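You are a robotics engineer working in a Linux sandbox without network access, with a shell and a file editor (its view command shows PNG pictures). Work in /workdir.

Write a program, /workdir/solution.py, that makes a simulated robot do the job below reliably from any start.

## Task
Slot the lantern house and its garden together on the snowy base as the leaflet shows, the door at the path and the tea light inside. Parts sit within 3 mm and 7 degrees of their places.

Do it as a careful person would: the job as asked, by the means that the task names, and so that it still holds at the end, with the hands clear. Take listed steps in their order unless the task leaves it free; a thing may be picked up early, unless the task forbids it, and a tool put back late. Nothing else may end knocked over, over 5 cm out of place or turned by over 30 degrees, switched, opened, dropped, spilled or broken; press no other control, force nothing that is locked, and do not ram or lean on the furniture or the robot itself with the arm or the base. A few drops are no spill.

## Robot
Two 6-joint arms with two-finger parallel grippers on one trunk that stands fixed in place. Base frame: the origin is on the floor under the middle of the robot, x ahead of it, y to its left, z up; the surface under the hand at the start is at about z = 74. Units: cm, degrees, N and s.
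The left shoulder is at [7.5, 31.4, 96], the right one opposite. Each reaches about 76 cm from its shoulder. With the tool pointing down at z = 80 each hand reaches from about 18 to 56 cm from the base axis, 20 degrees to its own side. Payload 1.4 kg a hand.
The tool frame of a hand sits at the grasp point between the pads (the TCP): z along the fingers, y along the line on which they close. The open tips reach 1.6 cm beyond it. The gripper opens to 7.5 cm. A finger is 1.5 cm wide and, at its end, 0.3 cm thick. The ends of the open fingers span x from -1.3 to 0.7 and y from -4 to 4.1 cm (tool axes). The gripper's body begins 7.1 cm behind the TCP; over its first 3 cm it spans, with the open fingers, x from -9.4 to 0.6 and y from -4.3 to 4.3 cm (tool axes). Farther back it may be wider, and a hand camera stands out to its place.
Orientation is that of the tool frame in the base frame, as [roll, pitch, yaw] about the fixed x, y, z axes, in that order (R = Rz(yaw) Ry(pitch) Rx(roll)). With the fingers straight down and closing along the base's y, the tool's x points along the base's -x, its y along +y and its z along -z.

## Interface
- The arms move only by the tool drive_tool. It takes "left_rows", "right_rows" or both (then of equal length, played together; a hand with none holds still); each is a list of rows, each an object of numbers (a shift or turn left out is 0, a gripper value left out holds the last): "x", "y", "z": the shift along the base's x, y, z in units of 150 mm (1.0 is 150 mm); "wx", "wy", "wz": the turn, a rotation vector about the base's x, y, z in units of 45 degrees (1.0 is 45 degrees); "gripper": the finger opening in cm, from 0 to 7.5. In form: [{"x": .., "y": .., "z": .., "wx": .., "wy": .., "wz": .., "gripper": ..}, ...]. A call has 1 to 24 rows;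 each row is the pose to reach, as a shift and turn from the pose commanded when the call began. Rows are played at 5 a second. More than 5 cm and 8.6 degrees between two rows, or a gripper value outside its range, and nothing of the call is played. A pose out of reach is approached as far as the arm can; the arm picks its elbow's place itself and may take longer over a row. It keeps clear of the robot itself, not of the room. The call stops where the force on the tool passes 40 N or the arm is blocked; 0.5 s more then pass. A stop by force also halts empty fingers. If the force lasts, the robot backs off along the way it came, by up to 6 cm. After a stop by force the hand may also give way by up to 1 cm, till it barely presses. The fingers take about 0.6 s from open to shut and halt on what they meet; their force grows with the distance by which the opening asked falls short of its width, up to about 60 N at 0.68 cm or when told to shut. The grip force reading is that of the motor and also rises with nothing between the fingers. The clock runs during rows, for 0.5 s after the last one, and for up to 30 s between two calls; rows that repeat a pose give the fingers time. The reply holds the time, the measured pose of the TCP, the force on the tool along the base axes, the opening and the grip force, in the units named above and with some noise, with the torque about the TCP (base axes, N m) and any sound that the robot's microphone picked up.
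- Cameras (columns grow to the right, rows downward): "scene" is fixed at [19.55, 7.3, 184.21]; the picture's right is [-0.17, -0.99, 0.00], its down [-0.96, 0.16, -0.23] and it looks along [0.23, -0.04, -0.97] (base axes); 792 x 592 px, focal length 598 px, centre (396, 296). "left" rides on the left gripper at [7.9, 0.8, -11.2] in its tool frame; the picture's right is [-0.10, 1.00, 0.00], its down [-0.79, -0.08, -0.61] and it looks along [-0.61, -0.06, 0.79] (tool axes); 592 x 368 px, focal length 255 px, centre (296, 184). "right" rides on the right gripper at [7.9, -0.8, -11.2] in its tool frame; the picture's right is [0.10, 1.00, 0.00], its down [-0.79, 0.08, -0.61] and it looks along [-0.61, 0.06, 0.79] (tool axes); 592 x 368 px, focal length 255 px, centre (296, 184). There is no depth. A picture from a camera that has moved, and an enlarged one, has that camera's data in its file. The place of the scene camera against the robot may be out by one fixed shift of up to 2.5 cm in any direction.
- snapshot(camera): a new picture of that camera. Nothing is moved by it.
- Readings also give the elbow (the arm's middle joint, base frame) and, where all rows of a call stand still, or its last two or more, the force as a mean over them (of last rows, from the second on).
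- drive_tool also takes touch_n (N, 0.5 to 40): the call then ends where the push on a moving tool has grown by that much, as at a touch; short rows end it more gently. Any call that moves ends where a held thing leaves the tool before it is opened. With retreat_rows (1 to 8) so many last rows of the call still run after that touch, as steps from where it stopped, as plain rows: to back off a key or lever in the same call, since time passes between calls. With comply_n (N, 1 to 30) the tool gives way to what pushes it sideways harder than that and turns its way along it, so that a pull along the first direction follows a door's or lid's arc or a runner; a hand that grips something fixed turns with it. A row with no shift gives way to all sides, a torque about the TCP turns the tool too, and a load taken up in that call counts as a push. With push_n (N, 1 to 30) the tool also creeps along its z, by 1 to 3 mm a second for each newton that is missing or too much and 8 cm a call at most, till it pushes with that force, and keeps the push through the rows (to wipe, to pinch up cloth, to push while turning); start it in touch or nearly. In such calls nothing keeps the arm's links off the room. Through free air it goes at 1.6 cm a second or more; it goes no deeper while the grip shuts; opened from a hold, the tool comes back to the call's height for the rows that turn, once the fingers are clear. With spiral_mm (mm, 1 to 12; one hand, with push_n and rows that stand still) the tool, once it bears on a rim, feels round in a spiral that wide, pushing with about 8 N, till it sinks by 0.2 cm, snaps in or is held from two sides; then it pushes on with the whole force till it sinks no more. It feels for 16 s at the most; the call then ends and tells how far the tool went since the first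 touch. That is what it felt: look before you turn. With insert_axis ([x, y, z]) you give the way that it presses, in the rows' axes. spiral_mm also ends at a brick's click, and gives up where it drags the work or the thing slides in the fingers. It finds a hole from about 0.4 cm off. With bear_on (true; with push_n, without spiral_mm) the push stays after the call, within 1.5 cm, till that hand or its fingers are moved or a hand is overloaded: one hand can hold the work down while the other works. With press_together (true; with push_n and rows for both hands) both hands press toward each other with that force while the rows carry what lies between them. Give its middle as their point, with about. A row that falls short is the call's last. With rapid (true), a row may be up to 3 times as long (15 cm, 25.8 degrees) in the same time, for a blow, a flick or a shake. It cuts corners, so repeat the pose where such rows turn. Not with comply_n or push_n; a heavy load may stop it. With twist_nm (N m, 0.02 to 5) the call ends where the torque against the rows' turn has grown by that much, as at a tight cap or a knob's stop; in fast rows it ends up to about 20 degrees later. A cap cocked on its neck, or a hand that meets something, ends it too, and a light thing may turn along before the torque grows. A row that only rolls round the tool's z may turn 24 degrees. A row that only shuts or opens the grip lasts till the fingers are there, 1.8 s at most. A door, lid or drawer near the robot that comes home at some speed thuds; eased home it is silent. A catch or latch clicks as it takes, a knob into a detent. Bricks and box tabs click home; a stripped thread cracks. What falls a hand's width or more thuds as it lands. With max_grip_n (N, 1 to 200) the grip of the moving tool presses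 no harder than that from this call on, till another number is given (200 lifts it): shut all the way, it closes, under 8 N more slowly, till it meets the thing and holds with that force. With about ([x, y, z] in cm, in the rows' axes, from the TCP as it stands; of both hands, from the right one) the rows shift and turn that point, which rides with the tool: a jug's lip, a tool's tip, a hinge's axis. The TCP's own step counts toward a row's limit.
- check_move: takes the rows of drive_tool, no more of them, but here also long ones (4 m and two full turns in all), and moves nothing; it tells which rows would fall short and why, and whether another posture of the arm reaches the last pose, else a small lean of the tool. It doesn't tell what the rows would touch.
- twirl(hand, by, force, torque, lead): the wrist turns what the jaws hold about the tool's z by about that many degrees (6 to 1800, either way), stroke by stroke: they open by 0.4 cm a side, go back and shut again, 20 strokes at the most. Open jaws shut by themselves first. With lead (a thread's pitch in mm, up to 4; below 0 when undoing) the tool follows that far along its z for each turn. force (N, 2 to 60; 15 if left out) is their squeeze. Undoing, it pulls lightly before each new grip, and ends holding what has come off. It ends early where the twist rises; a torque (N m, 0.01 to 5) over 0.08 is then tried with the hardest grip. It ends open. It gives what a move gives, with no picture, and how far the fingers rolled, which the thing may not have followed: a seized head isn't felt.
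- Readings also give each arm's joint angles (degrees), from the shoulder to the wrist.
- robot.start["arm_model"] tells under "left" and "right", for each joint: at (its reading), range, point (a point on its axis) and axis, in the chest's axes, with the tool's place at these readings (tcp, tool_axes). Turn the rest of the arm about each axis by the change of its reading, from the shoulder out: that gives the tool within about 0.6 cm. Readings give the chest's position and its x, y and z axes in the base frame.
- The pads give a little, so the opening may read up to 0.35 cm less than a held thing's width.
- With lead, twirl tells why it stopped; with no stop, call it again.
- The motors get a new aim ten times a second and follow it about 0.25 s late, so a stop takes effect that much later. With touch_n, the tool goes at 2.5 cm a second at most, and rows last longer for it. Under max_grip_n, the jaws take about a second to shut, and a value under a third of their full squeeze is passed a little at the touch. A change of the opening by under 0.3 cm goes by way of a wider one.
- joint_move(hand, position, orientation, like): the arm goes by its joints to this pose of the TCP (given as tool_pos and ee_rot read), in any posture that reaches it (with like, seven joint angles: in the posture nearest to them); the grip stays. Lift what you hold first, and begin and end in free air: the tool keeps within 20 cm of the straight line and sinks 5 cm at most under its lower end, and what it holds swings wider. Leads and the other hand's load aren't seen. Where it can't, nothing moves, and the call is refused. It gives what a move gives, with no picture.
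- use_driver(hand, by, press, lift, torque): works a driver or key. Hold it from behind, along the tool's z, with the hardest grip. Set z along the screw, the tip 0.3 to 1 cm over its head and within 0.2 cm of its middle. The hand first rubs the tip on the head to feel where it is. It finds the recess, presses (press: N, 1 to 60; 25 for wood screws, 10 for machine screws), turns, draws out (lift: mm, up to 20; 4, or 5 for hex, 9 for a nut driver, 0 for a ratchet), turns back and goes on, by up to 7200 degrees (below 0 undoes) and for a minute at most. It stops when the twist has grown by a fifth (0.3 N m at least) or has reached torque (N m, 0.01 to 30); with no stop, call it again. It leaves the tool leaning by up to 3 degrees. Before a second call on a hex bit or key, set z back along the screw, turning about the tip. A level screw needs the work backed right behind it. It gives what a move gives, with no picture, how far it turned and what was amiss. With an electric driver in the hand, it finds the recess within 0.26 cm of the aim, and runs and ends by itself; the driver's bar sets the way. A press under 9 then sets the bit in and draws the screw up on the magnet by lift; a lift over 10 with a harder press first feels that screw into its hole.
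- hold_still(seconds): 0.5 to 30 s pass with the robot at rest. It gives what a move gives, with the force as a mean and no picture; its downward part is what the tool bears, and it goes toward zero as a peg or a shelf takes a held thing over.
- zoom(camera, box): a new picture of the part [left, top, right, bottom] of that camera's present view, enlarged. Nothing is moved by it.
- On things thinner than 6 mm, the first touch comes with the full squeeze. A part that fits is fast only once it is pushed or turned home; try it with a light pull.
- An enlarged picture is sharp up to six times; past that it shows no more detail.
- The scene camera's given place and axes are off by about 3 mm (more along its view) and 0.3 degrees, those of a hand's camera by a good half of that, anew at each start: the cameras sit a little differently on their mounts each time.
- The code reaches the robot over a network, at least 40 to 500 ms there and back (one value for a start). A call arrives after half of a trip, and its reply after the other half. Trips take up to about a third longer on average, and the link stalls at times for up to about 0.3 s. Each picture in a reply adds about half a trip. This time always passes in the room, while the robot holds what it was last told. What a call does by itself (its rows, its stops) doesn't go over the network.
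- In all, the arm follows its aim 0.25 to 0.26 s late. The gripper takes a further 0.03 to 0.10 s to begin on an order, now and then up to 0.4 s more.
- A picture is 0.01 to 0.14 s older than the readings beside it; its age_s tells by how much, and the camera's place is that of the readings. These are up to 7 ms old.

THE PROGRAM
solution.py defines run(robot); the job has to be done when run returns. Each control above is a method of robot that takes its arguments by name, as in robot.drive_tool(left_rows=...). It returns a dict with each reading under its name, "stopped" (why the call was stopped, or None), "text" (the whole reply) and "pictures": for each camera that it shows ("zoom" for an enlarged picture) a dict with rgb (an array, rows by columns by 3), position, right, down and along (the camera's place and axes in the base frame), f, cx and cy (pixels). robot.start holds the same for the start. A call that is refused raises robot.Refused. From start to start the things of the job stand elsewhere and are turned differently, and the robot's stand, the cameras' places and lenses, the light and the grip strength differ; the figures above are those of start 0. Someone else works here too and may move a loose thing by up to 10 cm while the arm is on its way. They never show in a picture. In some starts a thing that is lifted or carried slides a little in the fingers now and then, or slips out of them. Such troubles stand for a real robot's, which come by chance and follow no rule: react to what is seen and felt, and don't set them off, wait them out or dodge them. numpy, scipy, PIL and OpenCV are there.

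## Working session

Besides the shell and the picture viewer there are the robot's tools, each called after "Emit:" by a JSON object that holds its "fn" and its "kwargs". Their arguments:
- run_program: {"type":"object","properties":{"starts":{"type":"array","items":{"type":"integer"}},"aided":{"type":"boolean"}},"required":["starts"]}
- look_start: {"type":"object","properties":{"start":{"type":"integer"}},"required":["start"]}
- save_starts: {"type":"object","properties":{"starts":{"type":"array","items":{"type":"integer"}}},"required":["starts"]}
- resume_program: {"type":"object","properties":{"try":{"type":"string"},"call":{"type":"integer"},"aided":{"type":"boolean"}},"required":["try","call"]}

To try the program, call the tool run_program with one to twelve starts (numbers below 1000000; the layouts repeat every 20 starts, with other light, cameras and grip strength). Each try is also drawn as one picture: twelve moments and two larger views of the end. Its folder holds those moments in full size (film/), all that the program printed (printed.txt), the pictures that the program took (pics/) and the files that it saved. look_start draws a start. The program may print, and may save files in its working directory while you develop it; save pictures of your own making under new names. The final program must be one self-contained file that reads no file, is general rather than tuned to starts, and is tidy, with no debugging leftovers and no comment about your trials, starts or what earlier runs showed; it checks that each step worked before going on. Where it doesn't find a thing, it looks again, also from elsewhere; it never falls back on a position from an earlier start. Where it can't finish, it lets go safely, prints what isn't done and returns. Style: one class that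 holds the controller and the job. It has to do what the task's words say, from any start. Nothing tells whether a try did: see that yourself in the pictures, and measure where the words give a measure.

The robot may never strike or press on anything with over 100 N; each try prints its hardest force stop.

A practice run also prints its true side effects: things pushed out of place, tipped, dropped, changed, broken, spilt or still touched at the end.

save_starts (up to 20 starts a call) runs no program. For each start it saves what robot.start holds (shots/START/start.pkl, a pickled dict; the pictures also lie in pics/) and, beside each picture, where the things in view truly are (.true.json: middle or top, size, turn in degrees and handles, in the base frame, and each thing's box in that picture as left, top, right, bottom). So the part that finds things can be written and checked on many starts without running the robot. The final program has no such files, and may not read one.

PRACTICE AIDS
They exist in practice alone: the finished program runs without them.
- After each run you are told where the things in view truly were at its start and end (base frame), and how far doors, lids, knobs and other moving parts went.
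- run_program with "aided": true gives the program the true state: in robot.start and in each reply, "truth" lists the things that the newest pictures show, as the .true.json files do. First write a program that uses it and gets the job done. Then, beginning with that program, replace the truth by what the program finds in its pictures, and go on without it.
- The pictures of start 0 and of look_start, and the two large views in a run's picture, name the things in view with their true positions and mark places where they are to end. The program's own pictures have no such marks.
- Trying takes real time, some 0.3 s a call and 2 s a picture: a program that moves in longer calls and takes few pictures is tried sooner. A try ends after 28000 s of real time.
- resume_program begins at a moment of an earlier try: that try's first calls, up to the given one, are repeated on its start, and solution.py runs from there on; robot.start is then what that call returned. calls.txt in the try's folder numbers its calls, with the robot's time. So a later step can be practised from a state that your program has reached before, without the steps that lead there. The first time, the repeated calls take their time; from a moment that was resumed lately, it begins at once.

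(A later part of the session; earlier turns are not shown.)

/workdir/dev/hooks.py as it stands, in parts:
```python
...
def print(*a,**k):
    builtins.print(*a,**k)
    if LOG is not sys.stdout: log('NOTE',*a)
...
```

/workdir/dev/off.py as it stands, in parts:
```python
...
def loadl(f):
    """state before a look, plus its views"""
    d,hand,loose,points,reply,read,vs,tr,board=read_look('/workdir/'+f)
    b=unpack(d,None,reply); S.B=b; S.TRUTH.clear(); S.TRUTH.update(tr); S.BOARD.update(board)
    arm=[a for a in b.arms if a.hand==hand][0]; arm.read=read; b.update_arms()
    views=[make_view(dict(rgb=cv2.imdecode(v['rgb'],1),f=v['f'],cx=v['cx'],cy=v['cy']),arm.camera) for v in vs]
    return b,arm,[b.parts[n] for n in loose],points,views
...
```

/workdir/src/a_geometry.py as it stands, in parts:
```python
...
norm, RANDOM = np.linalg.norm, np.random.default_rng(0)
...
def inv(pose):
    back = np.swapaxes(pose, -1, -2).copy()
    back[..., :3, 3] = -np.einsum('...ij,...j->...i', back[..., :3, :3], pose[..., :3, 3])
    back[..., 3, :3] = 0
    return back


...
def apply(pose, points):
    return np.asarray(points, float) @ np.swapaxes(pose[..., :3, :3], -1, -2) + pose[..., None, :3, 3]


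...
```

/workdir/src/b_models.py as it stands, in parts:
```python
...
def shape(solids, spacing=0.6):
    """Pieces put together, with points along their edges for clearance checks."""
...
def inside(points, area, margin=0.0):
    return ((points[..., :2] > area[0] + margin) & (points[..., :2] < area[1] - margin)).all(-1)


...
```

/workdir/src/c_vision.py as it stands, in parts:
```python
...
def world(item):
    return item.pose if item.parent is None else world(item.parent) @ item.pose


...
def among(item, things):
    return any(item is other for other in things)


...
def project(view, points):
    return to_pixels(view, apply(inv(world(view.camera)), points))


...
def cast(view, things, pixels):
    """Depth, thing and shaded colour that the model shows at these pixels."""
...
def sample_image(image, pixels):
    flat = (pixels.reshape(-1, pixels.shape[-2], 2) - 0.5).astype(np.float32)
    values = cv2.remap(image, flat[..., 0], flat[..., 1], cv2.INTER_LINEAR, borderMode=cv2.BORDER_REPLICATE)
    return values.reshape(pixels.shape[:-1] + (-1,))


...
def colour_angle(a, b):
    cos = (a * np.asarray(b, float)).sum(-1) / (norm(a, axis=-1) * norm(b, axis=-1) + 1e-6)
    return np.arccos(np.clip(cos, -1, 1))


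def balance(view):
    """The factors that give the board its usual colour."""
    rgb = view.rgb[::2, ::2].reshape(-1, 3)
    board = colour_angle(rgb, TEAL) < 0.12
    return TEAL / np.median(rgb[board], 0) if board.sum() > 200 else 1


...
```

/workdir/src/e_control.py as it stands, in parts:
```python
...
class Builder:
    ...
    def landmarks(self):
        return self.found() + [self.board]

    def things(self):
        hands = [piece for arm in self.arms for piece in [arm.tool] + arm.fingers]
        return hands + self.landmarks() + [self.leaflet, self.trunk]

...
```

```bash
cd /workdir && cat > dev/col.py <<'E'
import sys,glob,random; sys.path.insert(0,'/workdir')
from dev.off import *
from collections import defaultdict
S.LOG=open('/dev/null','w'); random.seed(1)
fs=sorted(glob.glob('runs/02[35]_start*/l*.pk',root_dir='/workdir')); fs=random.sample(fs,260)+['runs/025_start72/l746.pk','runs/025_start79/l600.pk']
D=defaultdict(list)
for f in fs:
    b,arm,loose,points,views=loadl(f); v=views[0]; g=balance(v)
    if np.ndim(g)==0: continue
    th=b.things()
    for i,it in enumerate(th):
        if not among(it,b.landmarks()): continue
        d=it.shape.dots; W=world(it); P=apply(W,d.points); px=project(v,P); z=apply(inv(world(v.camera)),P)[:,2]; nz=d.normals@W[2,:3]
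        ok=inside(px,np.outer((0,1),v.size),4)&(z>3)&(((world(v.camera)[:3,3]-P)*(d.normals@W[:3,:3].T)).sum(1)>0.3*z)
        if ok.sum()<5: continue
        for o in ((0,0),(2,2),(-2,2),(2,-2),(-2,-2)):
            dep,own,col=cast(v,th,px+o); ok&=(own==i)&(abs(dep-z)<0.8)&(colour_angle(col,d.palette[d.tones])<0.01)
        rgb=sample_image(v.rgb,px[None])[0]*g
        for t in set(d.tones[ok]):
            for lo,hi in ((-1,0.3),(0.3,0.85),(0.85,1.1)):
                k=ok&(d.tones==t)&(nz>lo)&(nz<=hi)
                if k.sum()>=3: D[(it.name.split()[-1],tuple(d.palette[t].astype(int).tolist()),hi)].append(np.median(rgb[k],0))
for k in sorted(D):
    a=np.array(D[k]); r=norm(a,axis=1)/norm(k[1])
    if len(a)>=3: print(k,len(a),np.median(a,0).round(),'ratio',np.percentile(r,[10,50,90]).round(2),'ang',np.percentile(colour_angle(a,k[1]),[50,90]).round(2))
E
OMP_NUM_THREADS=1 python3 dev/col.py 2>&1 | tail -40
```

```text
('base', (235, 229, 220), 0.3) 113 [87. 89. 81.] ratio [0.3  0.37 0.49] ang [0.03 0.06]
('base', (235, 229, 220), 1.1) 218 [206. 202. 194.] ratio [0.72 0.88 1.04] ang [0.01 0.03]
('board', (50, 97, 97), 1.1) 240 [51. 99. 99.] ratio [0.96 1.02 1.1 ] ang [0.01 0.01]
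('chimney', (155, 56, 48), 0.3) 139 [86. 31. 28.] ratio [0.4  0.56 0.72] ang [0.03 0.08]
('chimney', (155, 56, 48), 0.85) 6 [86. 32. 27.] ratio [0.39 0.56 0.66] ang [0.02 0.03]
('chimney', (155, 56, 48), 1.1) 12 [160.  56.  51.] ratio [0.7  1.03 1.17] ang [0.02 0.05]
('chimney', (235, 229, 220), 0.3) 3 [69. 62. 57.] ratio [0.27 0.27 0.56] ang [0.04 0.05]
('chimney', (235, 229, 220), 1.1) 102 [207. 208. 206.] ratio [0.58 0.9  1.07] ang [0.02 0.04]
('fence', (145, 106, 72), 0.3) 56 [93. 69. 43.] ratio [0.49 0.64 0.75] ang [0.04 0.07]
('gable', (155, 56, 48), 0.3) 68 [72. 54. 43.] ratio [0.37 0.58 0.89] ang [0.32 0.42]
('gable', (155, 56, 48), 1.1) 4 [64. 36. 27.] ratio [0.35 0.46 0.71] ang [0.07 0.21]
('gable', (190, 176, 142), 0.3) 230 [126. 117.  93.] ratio [0.43 0.66 0.9 ] ang [0.02 0.06]
('gable', (190, 176, 142), 1.1) 6 [196. 176. 141.] ratio [0.85 1.01 1.32] ang [0.02 0.08]
('half', (54, 90, 52), 0.3) 293 [37. 65. 39.] ratio [0.39 0.72 0.95] ang [0.04 0.08]
('half', (54, 90, 52), 1.1) 3 [ 67. 115.  78.] ratio [1.21 1.41 1.43] ang [0.04 0.14]
('half', (205, 168, 120), 0.85) 15 [92. 76. 56.] ratio [0.31 0.46 0.62] ang [0.01 0.04]
('half', (235, 229, 220), 0.3) 5 [123. 133. 116.] ratio [0.43 0.54 0.67] ang [0.05 0.06]
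('light', (235, 229, 220), 0.3) 81 [105. 101.  89.] ratio [0.34 0.43 0.65] ang [0.05 0.07]
('light', (235, 229, 220), 0.85) 6 [164. 158. 144.] ratio [0.56 0.68 0.77] ang [0.03 0.04]
('light', (235, 229, 220), 1.1) 89 [175. 166. 149.] ratio [0.49 0.71 0.95] ang [0.04 0.06]
('roof', (130, 90, 70), 0.85) 121 [108.  77.  59.] ratio [0.6  0.84 1.02] ang [0.01 0.03]
('roof', (235, 229, 220), 0.3) 67 [143. 142. 134.] ratio [0.4  0.62 0.83] ang [0.02 0.05]
('roof', (235, 229, 220), 0.85) 113 [202. 198. 193.] ratio [0.57 0.87 1.09] ang [0.01 0.03]
('snowman', (50, 50, 50), 0.3) 37 [41. 39. 37.] ratio [0.61 0.78 0.98] ang [0.05 0.08]
('snowman', (235, 229, 220), 0.3) 98 [141. 140. 135.] ratio [0.49 0.6  0.78] ang [0.02 0.08]
('wall', (155, 56, 48), 0.3) 165 [84. 30. 27.] ratio [0.36 0.56 0.84] ang [0.03 0.09]
('wall', (155, 56, 48), 1.1) 3 [188.  65.  59.] ratio [1.08 1.21 1.23] ang [0.02 0.02]
('wall', (205, 168, 120), 0.3) 3 [77. 63. 44.] ratio [0.26 0.37 0.41] ang [0.02 0.32]
('wall', (235, 229, 220), 0.3) 109 [111. 106.  96.] ratio [0.27 0.46 0.78] ang [0.04 0.17]
('wall', (235, 229, 220), 1.1) 3 [151.  66.  58.] ratio [0.3  0.52 0.63] ang [0.06 0.4 ]
```

```bash
cd /workdir && wc -l src/*.py dev/hooks.py && cat src/a_geometry.py src/b_models.py
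```

```text
   166 src/a_geometry.py
   270 src/b_models.py
   498 src/c_vision.py
   161 src/d_job.py
   501 src/e_control.py
   461 src/f_handling.py
    11 src/g_run.py
   169 dev/hooks.py
  2237 total
"""Builds the lantern house on its snowy base, step by step as the leaflet shows.

Every part has a solid model. The models are fitted to the edges in the pictures, which gives the
places of the parts and the true place of each hand; each grasp and insertion is aimed by that.
Units: cm and degrees. Poses are 4 x 4 matrices.
"""
from collections import Counter
from itertools import product
from types import SimpleNamespace as Record

import cv2
import numpy as np
from scipy import ndimage
from scipy.linalg import block_diag
from scipy.optimize import least_squares
from scipy.spatial import ConvexHull, KDTree
from scipy.spatial.transform import Rotation

# ---------------------------------------------------------------------------------------- poses

norm, RANDOM = np.linalg.norm, np.random.default_rng(0)
AROUND, NO_POINTS = np.r_[np.eye(3), -np.eye(3)], np.zeros((0, 3))


def inv(pose):
    back = np.swapaxes(pose, -1, -2).copy()
    back[..., :3, 3] = -np.einsum('...ij,...j->...i', back[..., :3, :3], pose[..., :3, 3])
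    back[..., 3, :3] = 0
    return back


def shift(x=0.0, y=0.0, z=0.0):
    pose = np.zeros(np.broadcast(x, y, z).shape + (4, 4)) + np.eye(4)
    pose[..., 0, 3], pose[..., 1, 3], pose[..., 2, 3] = x, y, z
    return pose


def turn(axis, degrees):
    i, j = {'x': (1, 2), 'y': (2, 0), 'z': (0, 1)}[axis]
    cos, sin = np.cos(np.radians(degrees)), np.sin(np.radians(degrees))
    pose = np.zeros(np.shape(degrees) + (4, 4)) + np.eye(4)
    pose[..., i, i], pose[..., i, j], pose[..., j, i], pose[..., j, j] = cos, -sin, sin, cos
    return pose


def planar(x, y, z, yaw):
    return shift(x, y, z) @ turn('z', yaw)


def raised(pose, height):
    return shift(z=height) @ pose


def from_vector(vector):
    """The pose of a shift and a rotation vector."""
    vector = np.asarray(vector, float)
    pose = shift(vector[..., 0], vector[..., 1], vector[..., 2])
    pose[..., :3, :3] = Rotation.from_rotvec(vector[..., 3:], degrees=True).as_matrix()
    return pose


def to_vector(pose):
    rotation = Rotation.from_matrix(pose[..., :3, :3]).as_rotvec(degrees=True)
    return np.concatenate([pose[..., :3, 3], rotation], -1)


def tidy(pose):
    return from_vector(to_vector(pose))


def apply(pose, points):
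    return np.asarray(points, float) @ np.swapaxes(pose[..., :3, :3], -1, -2) + pose[..., None, :3, 3]


def yaw_of(pose):
    return np.degrees(np.arctan2(pose[..., 1, 0], pose[..., 0, 0]))


def tilt_of(pose):
    return np.degrees(np.arccos(np.clip(pose[..., 2, 2], -1, 1)))


def wrap(degrees):
    return (degrees + 180) % 360 - 180


def apart(a, b):
    """Distance and angle between two poses."""
    vector = to_vector(inv(a) @ b)
    return norm(vector[..., :3], axis=-1), norm(vector[..., 3:], axis=-1)


def between(start, goal, shares):
    """Poses at these shares of the straight way."""
    vector = to_vector(inv(start) @ goal)
    return start @ from_vector(np.outer(shares, vector))


def row_shares(start, goal, step, degrees):
    distance, angle = apart(start, goal)
    count = int(max(1, np.ceil(distance / step), np.ceil(angle / degrees)))
    return np.arange(1, count + 1) / count


# ------------------------------------------------------------------------------------- the arms

SIDE = {'left': 1, 'right': -1}
SHOULDER_X, SHOULDER_Y, SHOULDER_Z, SHOULDER_OUT = 6.0, 30.0, 96.0, 2.0
UPPER_ARM, FOREARM, WRIST, STRAIGHT_ELBOW = 26.4, 25.225, 7.4, 13.78
ARM_REACH = 45.0
WRIST_TO_TCP = shift(4.4, 0, 16.63)
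FINGERTIP = 1.6
FINGERS_DOWN = turn('y', 180)
JOINT_LOW = np.array([-100, -40, 25, -60, 25, -118])
JOINT_HIGH = np.array([100, 110, 160, 88, 155, 118])


def forward(hand, joints):
    """Tool pose for joint angles (any leading shape)."""
    side = SIDE[hand]
    swing, shoulder, elbow, pitch, lean, roll = np.moveaxis(np.asarray(joints, float), -1, 0)
    return (shift(SHOULDER_X, side * SHOULDER_Y, SHOULDER_Z) @ turn('z', -side * swing) @ shift(SHOULDER_OUT)
            @ turn('y', shoulder) @ shift(z=UPPER_ARM) @ turn('y', elbow - STRAIGHT_ELBOW) @ shift(z=FOREARM)
            @ turn('y', pitch + STRAIGHT_ELBOW - 180) @ shift(z=-WRIST) @ turn('x', side * (lean - 90))
            @ turn('z', side * roll) @ FINGERS_DOWN @ WRIST_TO_TCP)


def inverse(hand, pose, least_elbow=STRAIGHT_ELBOW):
    """Joint angles for tool poses; the hand falls short where the elbow would have to open further."""
    side = SIDE[hand]
    wrist = pose @ inv(WRIST_TO_TCP) @ FINGERS_DOWN
    x, y, z = np.moveaxis(wrist[..., :3, 3] - [SHOULDER_X, side * SHOULDER_Y, SHOULDER_Z], -1, 0)
    swing = np.degrees(np.arctan2(y, x))
    local = turn('z', -swing) @ wrist
    out = np.arctan2(-local[..., 0, 2], local[..., 2, 2])
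    lean = np.degrees(np.arcsin(np.clip(-local[..., 1, 2], -1, 1)))
    roll = np.degrees(np.arctan2(local[..., 1, 0], local[..., 1, 1]))
    reach, rise = np.hypot(x, y) - SHOULDER_OUT - WRIST * np.sin(out), z + WRIST * np.cos(out)
    cos = (reach ** 2 + rise ** 2 - UPPER_ARM ** 2 - FOREARM ** 2) / (2 * UPPER_ARM * FOREARM)
    bend = np.maximum(np.arccos(np.clip(cos, -1, 1)), np.radians(least_elbow - STRAIGHT_ELBOW))
    shoulder = 90 - np.degrees(np.arctan2(rise, reach)
                               + np.arctan2(FOREARM * np.sin(bend), UPPER_ARM + FOREARM * np.cos(bend)))
    elbow = STRAIGHT_ELBOW + np.degrees(bend)
    return np.stack([-side * swing, shoulder, elbow, 180 - np.degrees(out) - shoulder - elbow,
                     90 + side * lean, side * roll], -1)


def rows_through(hand, joints):
    """Tool poses on from the first of these joint angles through the others, near enough together to be rows."""
    rows = []
    for start, goal in zip(joints, joints[1:]):
        fine = forward(hand, np.linspace(start, goal, 21))
        distance, angle = apart(fine[:-1], fine[1:])
        count = int(np.ceil(max(20 * distance.max() / 3.0, 20 * angle.max() / 7.5, abs(goal - start)[:3].max() / 4, 0.1)))
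        rows.append(np.linspace(start, goal, count + 1)[1:])
    return forward(hand, np.vstack(rows))


def joint_margin(joints):
    return np.minimum(joints - JOINT_LOW, JOINT_HIGH - joints).min(-1)


def hand_pose(x, y, z, heading=0.0, tilt=0.0):
    """A tool pose whose camera looks along the heading, with the fingers tilted that way."""
    return planar(x, y, z, heading) @ turn('y', -tilt) @ FINGERS_DOWN


# ----------------------------------------------------------------------------- models of things

# The world's origin is the middle of the board's top, with y along its length, to the robot's left.
BOARD_OVER_FLOOR, TABLE_Z, BOARD_HALF, BASE_HEIGHT, PLY = 74.9, -0.9, (14.95, 30.95), 2.2, 0.3
TABLE, SAFE_GROUND = np.array([(-21, -55), (45, 48)]), np.array([(-15, -46), (15, 31)])
OAK, TEAL, GRID, WHITE = (207, 180, 142), (50, 97, 97), (85, 130, 128), (235, 229, 220)
SLOT, STONE, CREAM, WOOD = (70, 55, 40), (175, 165, 150), (232, 216, 170), (205, 168, 120)
RED, GREEN, BEIGE, BROWN = (155, 56, 48), (54, 90, 52), (190, 176, 142), (130, 90, 70)
TAN, BLACK, FLAME = (145, 106, 72), (50, 50, 50), (240, 160, 50)


def solid(points, colour, rim=None, decal=False):
    """A convex piece; the faces that don't look along y have the rim's colour."""
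    points = np.asarray(points, float)
    hull = ConvexHull(points)
    _, first, face = np.unique(hull.equations.round(4) + 0.0, axis=0, return_index=True, return_inverse=True)
    planes, face = hull.equations[first], face.ravel()
    edges = [np.delete(hull.simplices[i], k) for i, row in enumerate(hull.neighbors)
             for k, j in enumerate(row) if i < j and face[i] != face[j]]
    colours = np.where(abs(planes[:, 1:2]) > 0.99, colour, rim or colour)
    return Record(points=points[hull.vertices], planes=planes, edges=points[np.array(edges)],
                  colours=colours, decal=decal, triangles=points[hull.simplices], face=face)


def prism(outline, axis, low, high, colour, rim=None, decal=False):
    points = [np.insert(np.asarray(outline, float), axis, level, axis=1) for level in (low, high)]
    return solid(np.vstack(points), colour, rim, decal)


def rectangle(left, right, low, high):
    return [(left, low), (right, low), (right, high), (left, high)]


def ellipse(x, y, rx, ry, count=16):
    angles = (np.arange(count) + 0.5) * 2 * np.pi / count
    grow = 2 / (1 + np.cos(np.pi / count))
    return np.c_[x + grow * rx * np.cos(angles), y + grow * ry * np.sin(angles)]


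def mirrored(outline):
    return [(-x, z) for x, z in outline]


def symmetric(outline):
    return list(outline) + mirrored(outline)


def ply(outline, colour, rim=WOOD):
    return prism(outline, 1, -PLY / 2, PLY / 2, colour, rim)


def ply_pair(outline, colour):
    return [ply(outline, colour), ply(mirrored(outline), colour)]


def tab(half, colour, rim=WOOD):
    return ply(symmetric([(half - 0.2, 0), (half, 0.25), (half, 1)]), colour, rim)


def printed(outline, colour):
    """A mark on both faces of a plate."""
    return prism(outline, 1, -PLY / 2 - 0.005, PLY / 2 + 0.005, colour, decal=True)


def paint(outline, colour):
    return prism(outline, 2, -0.01, 0.003, colour, decal=True)


def surface_dots(solids, count=300):
    """Points strewn evenly over the outside, with their normals and colours, and the area that each stands for."""
    corners, normals, colours = map(np.vstack, zip(*[(s.triangles, s.planes[s.face, :3], s.colours[s.face]) for s in solids]))
    areas = np.cumsum(norm(np.cross(corners[:, 1] - corners[:, 0], corners[:, 2] - corners[:, 0]), axis=1) / 2)
    chosen = np.searchsorted(areas, (np.arange(count) + 0.5) * areas[-1] / count)
    points = np.einsum('nk,nkj->nj', RANDOM.dirichlet([1, 1, 1], count), corners[chosen]) + 0.002 * normals[chosen]
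    bare = np.all([(np.c_[points, np.ones(count)] @ s.planes.T).max(1) > 0 for s in solids], 0)
    palette, tones = np.unique(colours[chosen[bare]], axis=0, return_inverse=True)
    return Record(points=points[bare], normals=normals[chosen[bare]], palette=palette, tones=tones.ravel(),
                  area=areas[-1] / count)


def shape(solids, spacing=0.6):
    """Pieces put together, with points along their edges for clearance checks."""
    edges = np.vstack([s.edges for s in solids])
    bodies = [s for s in solids if not s.decal]
    skin = np.vstack([np.linspace(a, b, int(norm(b - a) / spacing) + 2) for s in bodies for a, b in s.edges])
    skin = skin[np.unique(np.floor(skin / (spacing / 2)), axis=0, return_index=True)[1]]

    def padded(arrays):
        return np.array([np.resize(each, (max(map(len, arrays)), each.shape[1])) for each in arrays], float)

    corners = np.vstack([s.points for s in solids])
    low, high = corners.min(0), corners.max(0)
    return Record(edges=edges, skin=skin, corners=corners[ConvexHull(corners).vertices],
                  low=low, high=high, centre=(low + high) / 2, size=high - low, dots=surface_dots(solids),
                  points=padded([s.points for s in solids]), planes=padded([s.planes for s in solids]),
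                  colours=padded([s.colours for s in solids]), body=np.vstack([s.planes for s in bodies]),
                  starts=np.cumsum([len(s.planes) for s in bodies[:-1]], dtype=int))


def wall_shape(door):
    if door:
        marks = [np.vstack([ellipse(0, 4, 0.87, 0.87), rectangle(-0.87, 0.87, 1.13, 4)])]
        marks += [rectangle(x - 0.845, x + 0.845, 3.43, 5.37) for x in (-2.1, 2.1)]
    else:
        marks = [rectangle(x - 0.845, x + 0.845, 3, 4.94) for x in (-1.9, 0, 1.9)]
    return shape([tab(2.4, RED), ply(rectangle(-4.8, 4.8, 1, 3.75), RED),
                  ply(symmetric([(3.42, 3.75), (3.42, 6.2), (3.22, 6.6)]), RED)]
                 + ply_pair([(3.78, 3.75), (4.8, 3.75), (4.8, 6.6), (3.98, 6.6), (3.78, 6.2)], RED)
                 + [printed(mark, WHITE) for mark in marks])


def gable_shape():
    return shape([ply(symmetric([(4, 2.8), (4, 5.2), (0, 9.2)]), BEIGE),
                  ply(symmetric([(2.42, 0), (2.62, 0.4), (2.62, 2.8)]), BEIGE)]
                 + ply_pair([(3.18, 0), (4, 0), (4, 2.8), (2.98, 2.8), (2.98, 0.4)], BEIGE)
                 + [printed(rectangle(-0.82, 0.82, 2, 3.9), RED)])


def tabbed_tree_shape():
    return shape([tab(1.2, GREEN), ply(symmetric([(2.4, 1), (2.4, 1.3), (1.4, 3.4)]), GREEN),
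                  ply(symmetric([(1.9, 3.4), (1.5, 4.35)]), GREEN)]
                 + ply_pair([(0.18, 4.35), (1.5, 4.35), (0.97, 5.6), (0.18, 5.6)], GREEN)
                 + ply_pair([(0.18, 5.6), (1.4, 5.6), (0.67, 7.8), (0.38, 7.8), (0.18, 7.4)], GREEN))


def pointed_tree_shape():
    return shape(ply_pair([(0.38, 0), (2.4, 0), (2.4, 0.3), (1.4, 2.4), (0.18, 2.4), (0.18, 0.4)], GREEN)
                 + ply_pair([(0.18, 2.4), (1.9, 2.4), (1.48, 3.4), (0.18, 3.4)], GREEN)
                 + [ply(symmetric([(1.48, 3.4), (0.97, 4.6)]), GREEN), ply(symmetric([(1.4, 4.6), (0.67, 6.8)]), GREEN),
                    ply(symmetric([(0.67, 6.8), (0, 8.2)]), WHITE)])


def fence_shape():
    picket = np.array(symmetric([(0.34, 1), (0.34, 3.45), (0, 3.9)]))
    return shape([tab(2.2, TAN), ply(rectangle(-3.34, 3.34, 1, 1.35), TAN), ply(rectangle(-3.34, 3.34, 2.6, 3), TAN)]
                 + [ply(picket + (x, 0), TAN) for x in np.linspace(-3, 3, 6)])


def snowman_shape():
    return shape([tab(0.9, WHITE), ply(ellipse(0, 2.05, 1.5, 1.5, 20), WHITE), ply(ellipse(0, 4.15, 1.05, 1.05), WHITE),
                  ply(rectangle(-0.95, 0.95, 5, 5.25), BLACK), ply(rectangle(-0.6, 0.6, 5.25, 6.4), BLACK),
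                  printed(symmetric([(0.75, 3.15), (0.7, 3.52)]), RED)])


def light_shape():
    flame = [(x, y, z) for x, y in ellipse(0, 0, 0.36, 0.36, 8) for z in (2.3, 2.65)] + [(0, 0, 3.45), (0, 0, 1.6)]
    return shape([prism(ellipse(0, 0, 1.8, 1.8, 24), 2, 0, 1.6, WHITE), solid(flame, FLAME)])


ROOF_INSIDE, ROOF_RIDGE, CHIMNEY_X = 4.59, 5.01, 2.0


def roof_shape():
    """Its origin lies on the table when it stands on its eaves; x runs along the ridge."""
    solids = []
    for s in (1, -1):
        def snow(corners, s=s):
            points = [(np.clip(x, -4.7, 4.7), s * y, ROOF_RIDGE - y + rise) for x, y in corners for rise in (-0.01, 0.005)]
            return solid(points, WHITE, decal=True)

        solids.append(prism([(0, ROOF_INSIDE), (0, ROOF_RIDGE), (s * 4.8, 0.21), (s * 4.59, 0)], 0, -4.7, 4.7, BROWN))
        solids.append(snow(rectangle(-4.7, 4.7, 0, 1.54)))
        solids += [snow(np.array(symmetric([(0.68, 1.54), (0.12, 2.27)])) + (x, 0)) for x in np.linspace(-4.7, 4.7, 7)]
        solids += [prism([(0, ROOF_INSIDE), (s * 2.18, 2.42), (s * 1.7, 1.94), (0, 3.64)], 0, x - 0.12, x + 0.12, WHITE)
                   for x in (-4.12, 4.12)]
    for x, radius in [(x, 0.51) for x in np.linspace(-3.64, 0.44, 5)] + [(3.73, 0.67)]:
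        top = [(x + radius * np.cos(a), 6.78 - radius + radius * np.sin(a)) for a in np.linspace(0, np.pi, 6)]
        solids.append(ply([(x - radius, 4.8), (x + radius, 4.8)] + top, WHITE, WHITE))
    return shape(solids)


def chimney_shape():
    legs = [prism([(s * 1.05, 0), (s * 1.2, 0), (s * 1.2, 3.7), (0, 3.7), (0, 1.05)], 0, -1, 1, RED) for s in (1, -1)]
    return shape(legs + [prism(rectangle(-1.1, 1.1, -1.3, 1.3), 2, 3.7, 4, WHITE)])


RING_Y = 2.5
SLOTS = {'door wall': (0, -0.3, 4.88), 'window wall': (0, 5.3, 4.88), 'left': (-8.3, 3.5, 2.48),
         'right': (8.3, -1.2, 2.48), 'snowman': (3, -5.6, 1.88), 'fence': (-5.2, -5.8, 4.48)}


def base_shape():
    """Its origin lies in the middle of its top; the path leads toward -y."""
    outer, inner = ellipse(0, RING_Y, 2.15, 2.15, 20), ellipse(0, RING_Y, 1.88, 1.88, 20)
    stones = [(0, -1.7), (-0.4, -3.1), (0.1, -4.5), (-0.3, -5.9), (0.1, -7.2)]
    return shape([prism(rectangle(-11, 11, -8, 8), 2, -BASE_HEIGHT, 0, WHITE)]
                 + [paint(rectangle(x - size / 2, x + size / 2, y - 0.32, y + 0.32), SLOT) for x, y, size in SLOTS.values()]
                 + [paint(ellipse(x, y, 0.64, 0.47, 10), STONE) for x, y in stones]
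                 + [prism([outer[i - 1], outer[i], inner[i], inner[i - 1]], 2, 0, 0.5, CREAM) for i in range(20)], 1.0)


# Where each flat part stands on the board (x, y, yaw), and the length of its rack.
RACKS = {'door wall': (-12, 21.5, -90, 4.8), 'window wall': (-6.5, 21.5, -90, 4.8),
         'first gable': (-9, -16.5, 0, 4.0), 'second gable': (-9, -21.7, 0, 4.0),
         'first tabbed half': (-1, 17.5, -90, 2.4), 'second tabbed half': (-1, 26, -90, 2.4),
         'first pointed half': (-2.5, -27.2, 0, 4.4), 'second pointed half': (-11, -27.2, 0, 4.4),
         'snowman': (5, 17, -90, 1.8), 'fence': (5, 25.5, -90, 4.4)}
RACK_POINTS = np.vstack([apply(planar(x, y, 0, yaw), [(u, v, 0) for u, v in rectangle(-size / 2, size / 2, -0.7, 0.7)])
                         for x, y, yaw, size in RACKS.values()])


def board_shape():
    x, y = BOARD_HALF
    solids = [prism(rectangle(-x, x, -y, y), 2, low, high, colour)
              for low, high, colour in ((-0.1, 0, TEAL), (TABLE_Z, -0.1, TAN))]
    solids += [paint(rectangle(x - 0.05, x + 0.05, -30, 30), GRID) for x in range(-10, 11, 5)]
    solids += [paint(rectangle(-14, 14, y - 0.05, y + 0.05), GRID) for y in range(-25, 26, 5)]
    for x, y, yaw, length in RACKS.values():
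        for s in (1, -1):
            outline = [(u, s * v, 0) for u, v in rectangle(-length / 2, length / 2, 0.2, 0.68)]
            solids.append(prism(apply(planar(x, y, 0, yaw), outline)[:, :2], 2, 0, 0.8, WOOD))
    return shape(solids, 5.0)


def leaflet_shape():
    """Its origin lies in the middle of its foot; it leans toward +x."""
    return shape([prism([(0, 0.2), (18.9, 26.5), (19.2, 26.3), (0.3, 0)], 1, -21, 21, WHITE)], 3.0)


def finger_shape(side):
    """In the tool's axes, with the pad's tip at y = 0."""
    levels = [(1.6, -0.58, 0, 0.24), (1.45, -0.73, 0.02, 0.31), (-1.05, -3.17, 0.13, 0.76), (-4.0, -5.38, 0.23, 2.0),
              (-6.3, -9.0, 0.3, 2.4)]
    rings = [[(x, side * y, z) for x in (0.6, back) for y in (inner, outer)] for z, back, inner, outer in levels]
    return shape([solid(a + b, BLACK) for a, b in zip(rings, rings[1:])])


def hand_shape():
    """The gripper's body, the wrist, and the camera on its bracket, in the tool's axes."""
    return shape([prism(rectangle(-9.5, 0.7, -4.4, 4.4), 2, -10.1, -6.6, BLACK),
                  prism(ellipse(-4.4, 0, 3.2, 3.2, 8), 2, -16, -10.1, BLACK),
                  prism(ellipse(-4.4, 0, 4.6, 4.6, 8), 2, -24, -16, BLACK),
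                  prism(rectangle(-1.5, 9, -1.5, 1.5), 2, -15.5, -12.8, BLACK),
                  prism(rectangle(6.2, 11.2, -2.5, 2.5), 2, -14, -10, BLACK)], 1.5)


def trunk_shape():
    """The robot's cross-beam and shoulders."""
    return shape([prism(rectangle(-5, 16.5, -46, 46), 2, 70, 87, BLACK)]
                 + [prism(ellipse(SHOULDER_X, s * SHOULDER_Y, 8, 8, 8), 2, 88, 104, BLACK) for s in (1, -1)], 4.0)


def inside(points, area, margin=0.0):
    return ((points[..., :2] > area[0] + margin) & (points[..., :2] < area[1] - margin)).all(-1)


def ground(points):
    return np.where((abs(points[..., :2]) < BOARD_HALF).all(-1), 0, TABLE_Z)


def distance_to(model, points, limit=3.0):
    """The least distance of each set of points from a shape; above the limit it is only a lower bound."""
    distance = np.maximum(model.low - points, points - model.high).max(-1)
    near = distance < limit
    if near.any():
        beyond = model.body.astype(np.float32) @ np.c_[points[near], np.ones(near.sum())].T.astype(np.float32)
        distance[near] = np.maximum(distance[near], np.min([piece.max(0) for piece in np.split(beyond, model.starts)], 0))
    return distance.min(-1)


def clearance(model, poses, other, other_pose):
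    """The gap between a shape at each of the poses and another shape, up to 3 cm."""
    relative, gap = inv(other_pose) @ poses, np.full(len(poses), 3.0)
    corners = apply(relative, model.corners)
    near = np.flatnonzero(np.maximum(other.low - corners.max(1), corners.min(1) - other.high).max(1) < 3)
    for some in np.array_split(near, len(near) // 50 + 1) if len(near) else ():
        gap[some] = np.minimum(distance_to(other, apply(relative[some], model.skin)),
                               distance_to(model, apply(inv(relative[some]), other.skin)))
    return np.minimum(gap, 3.0)
```

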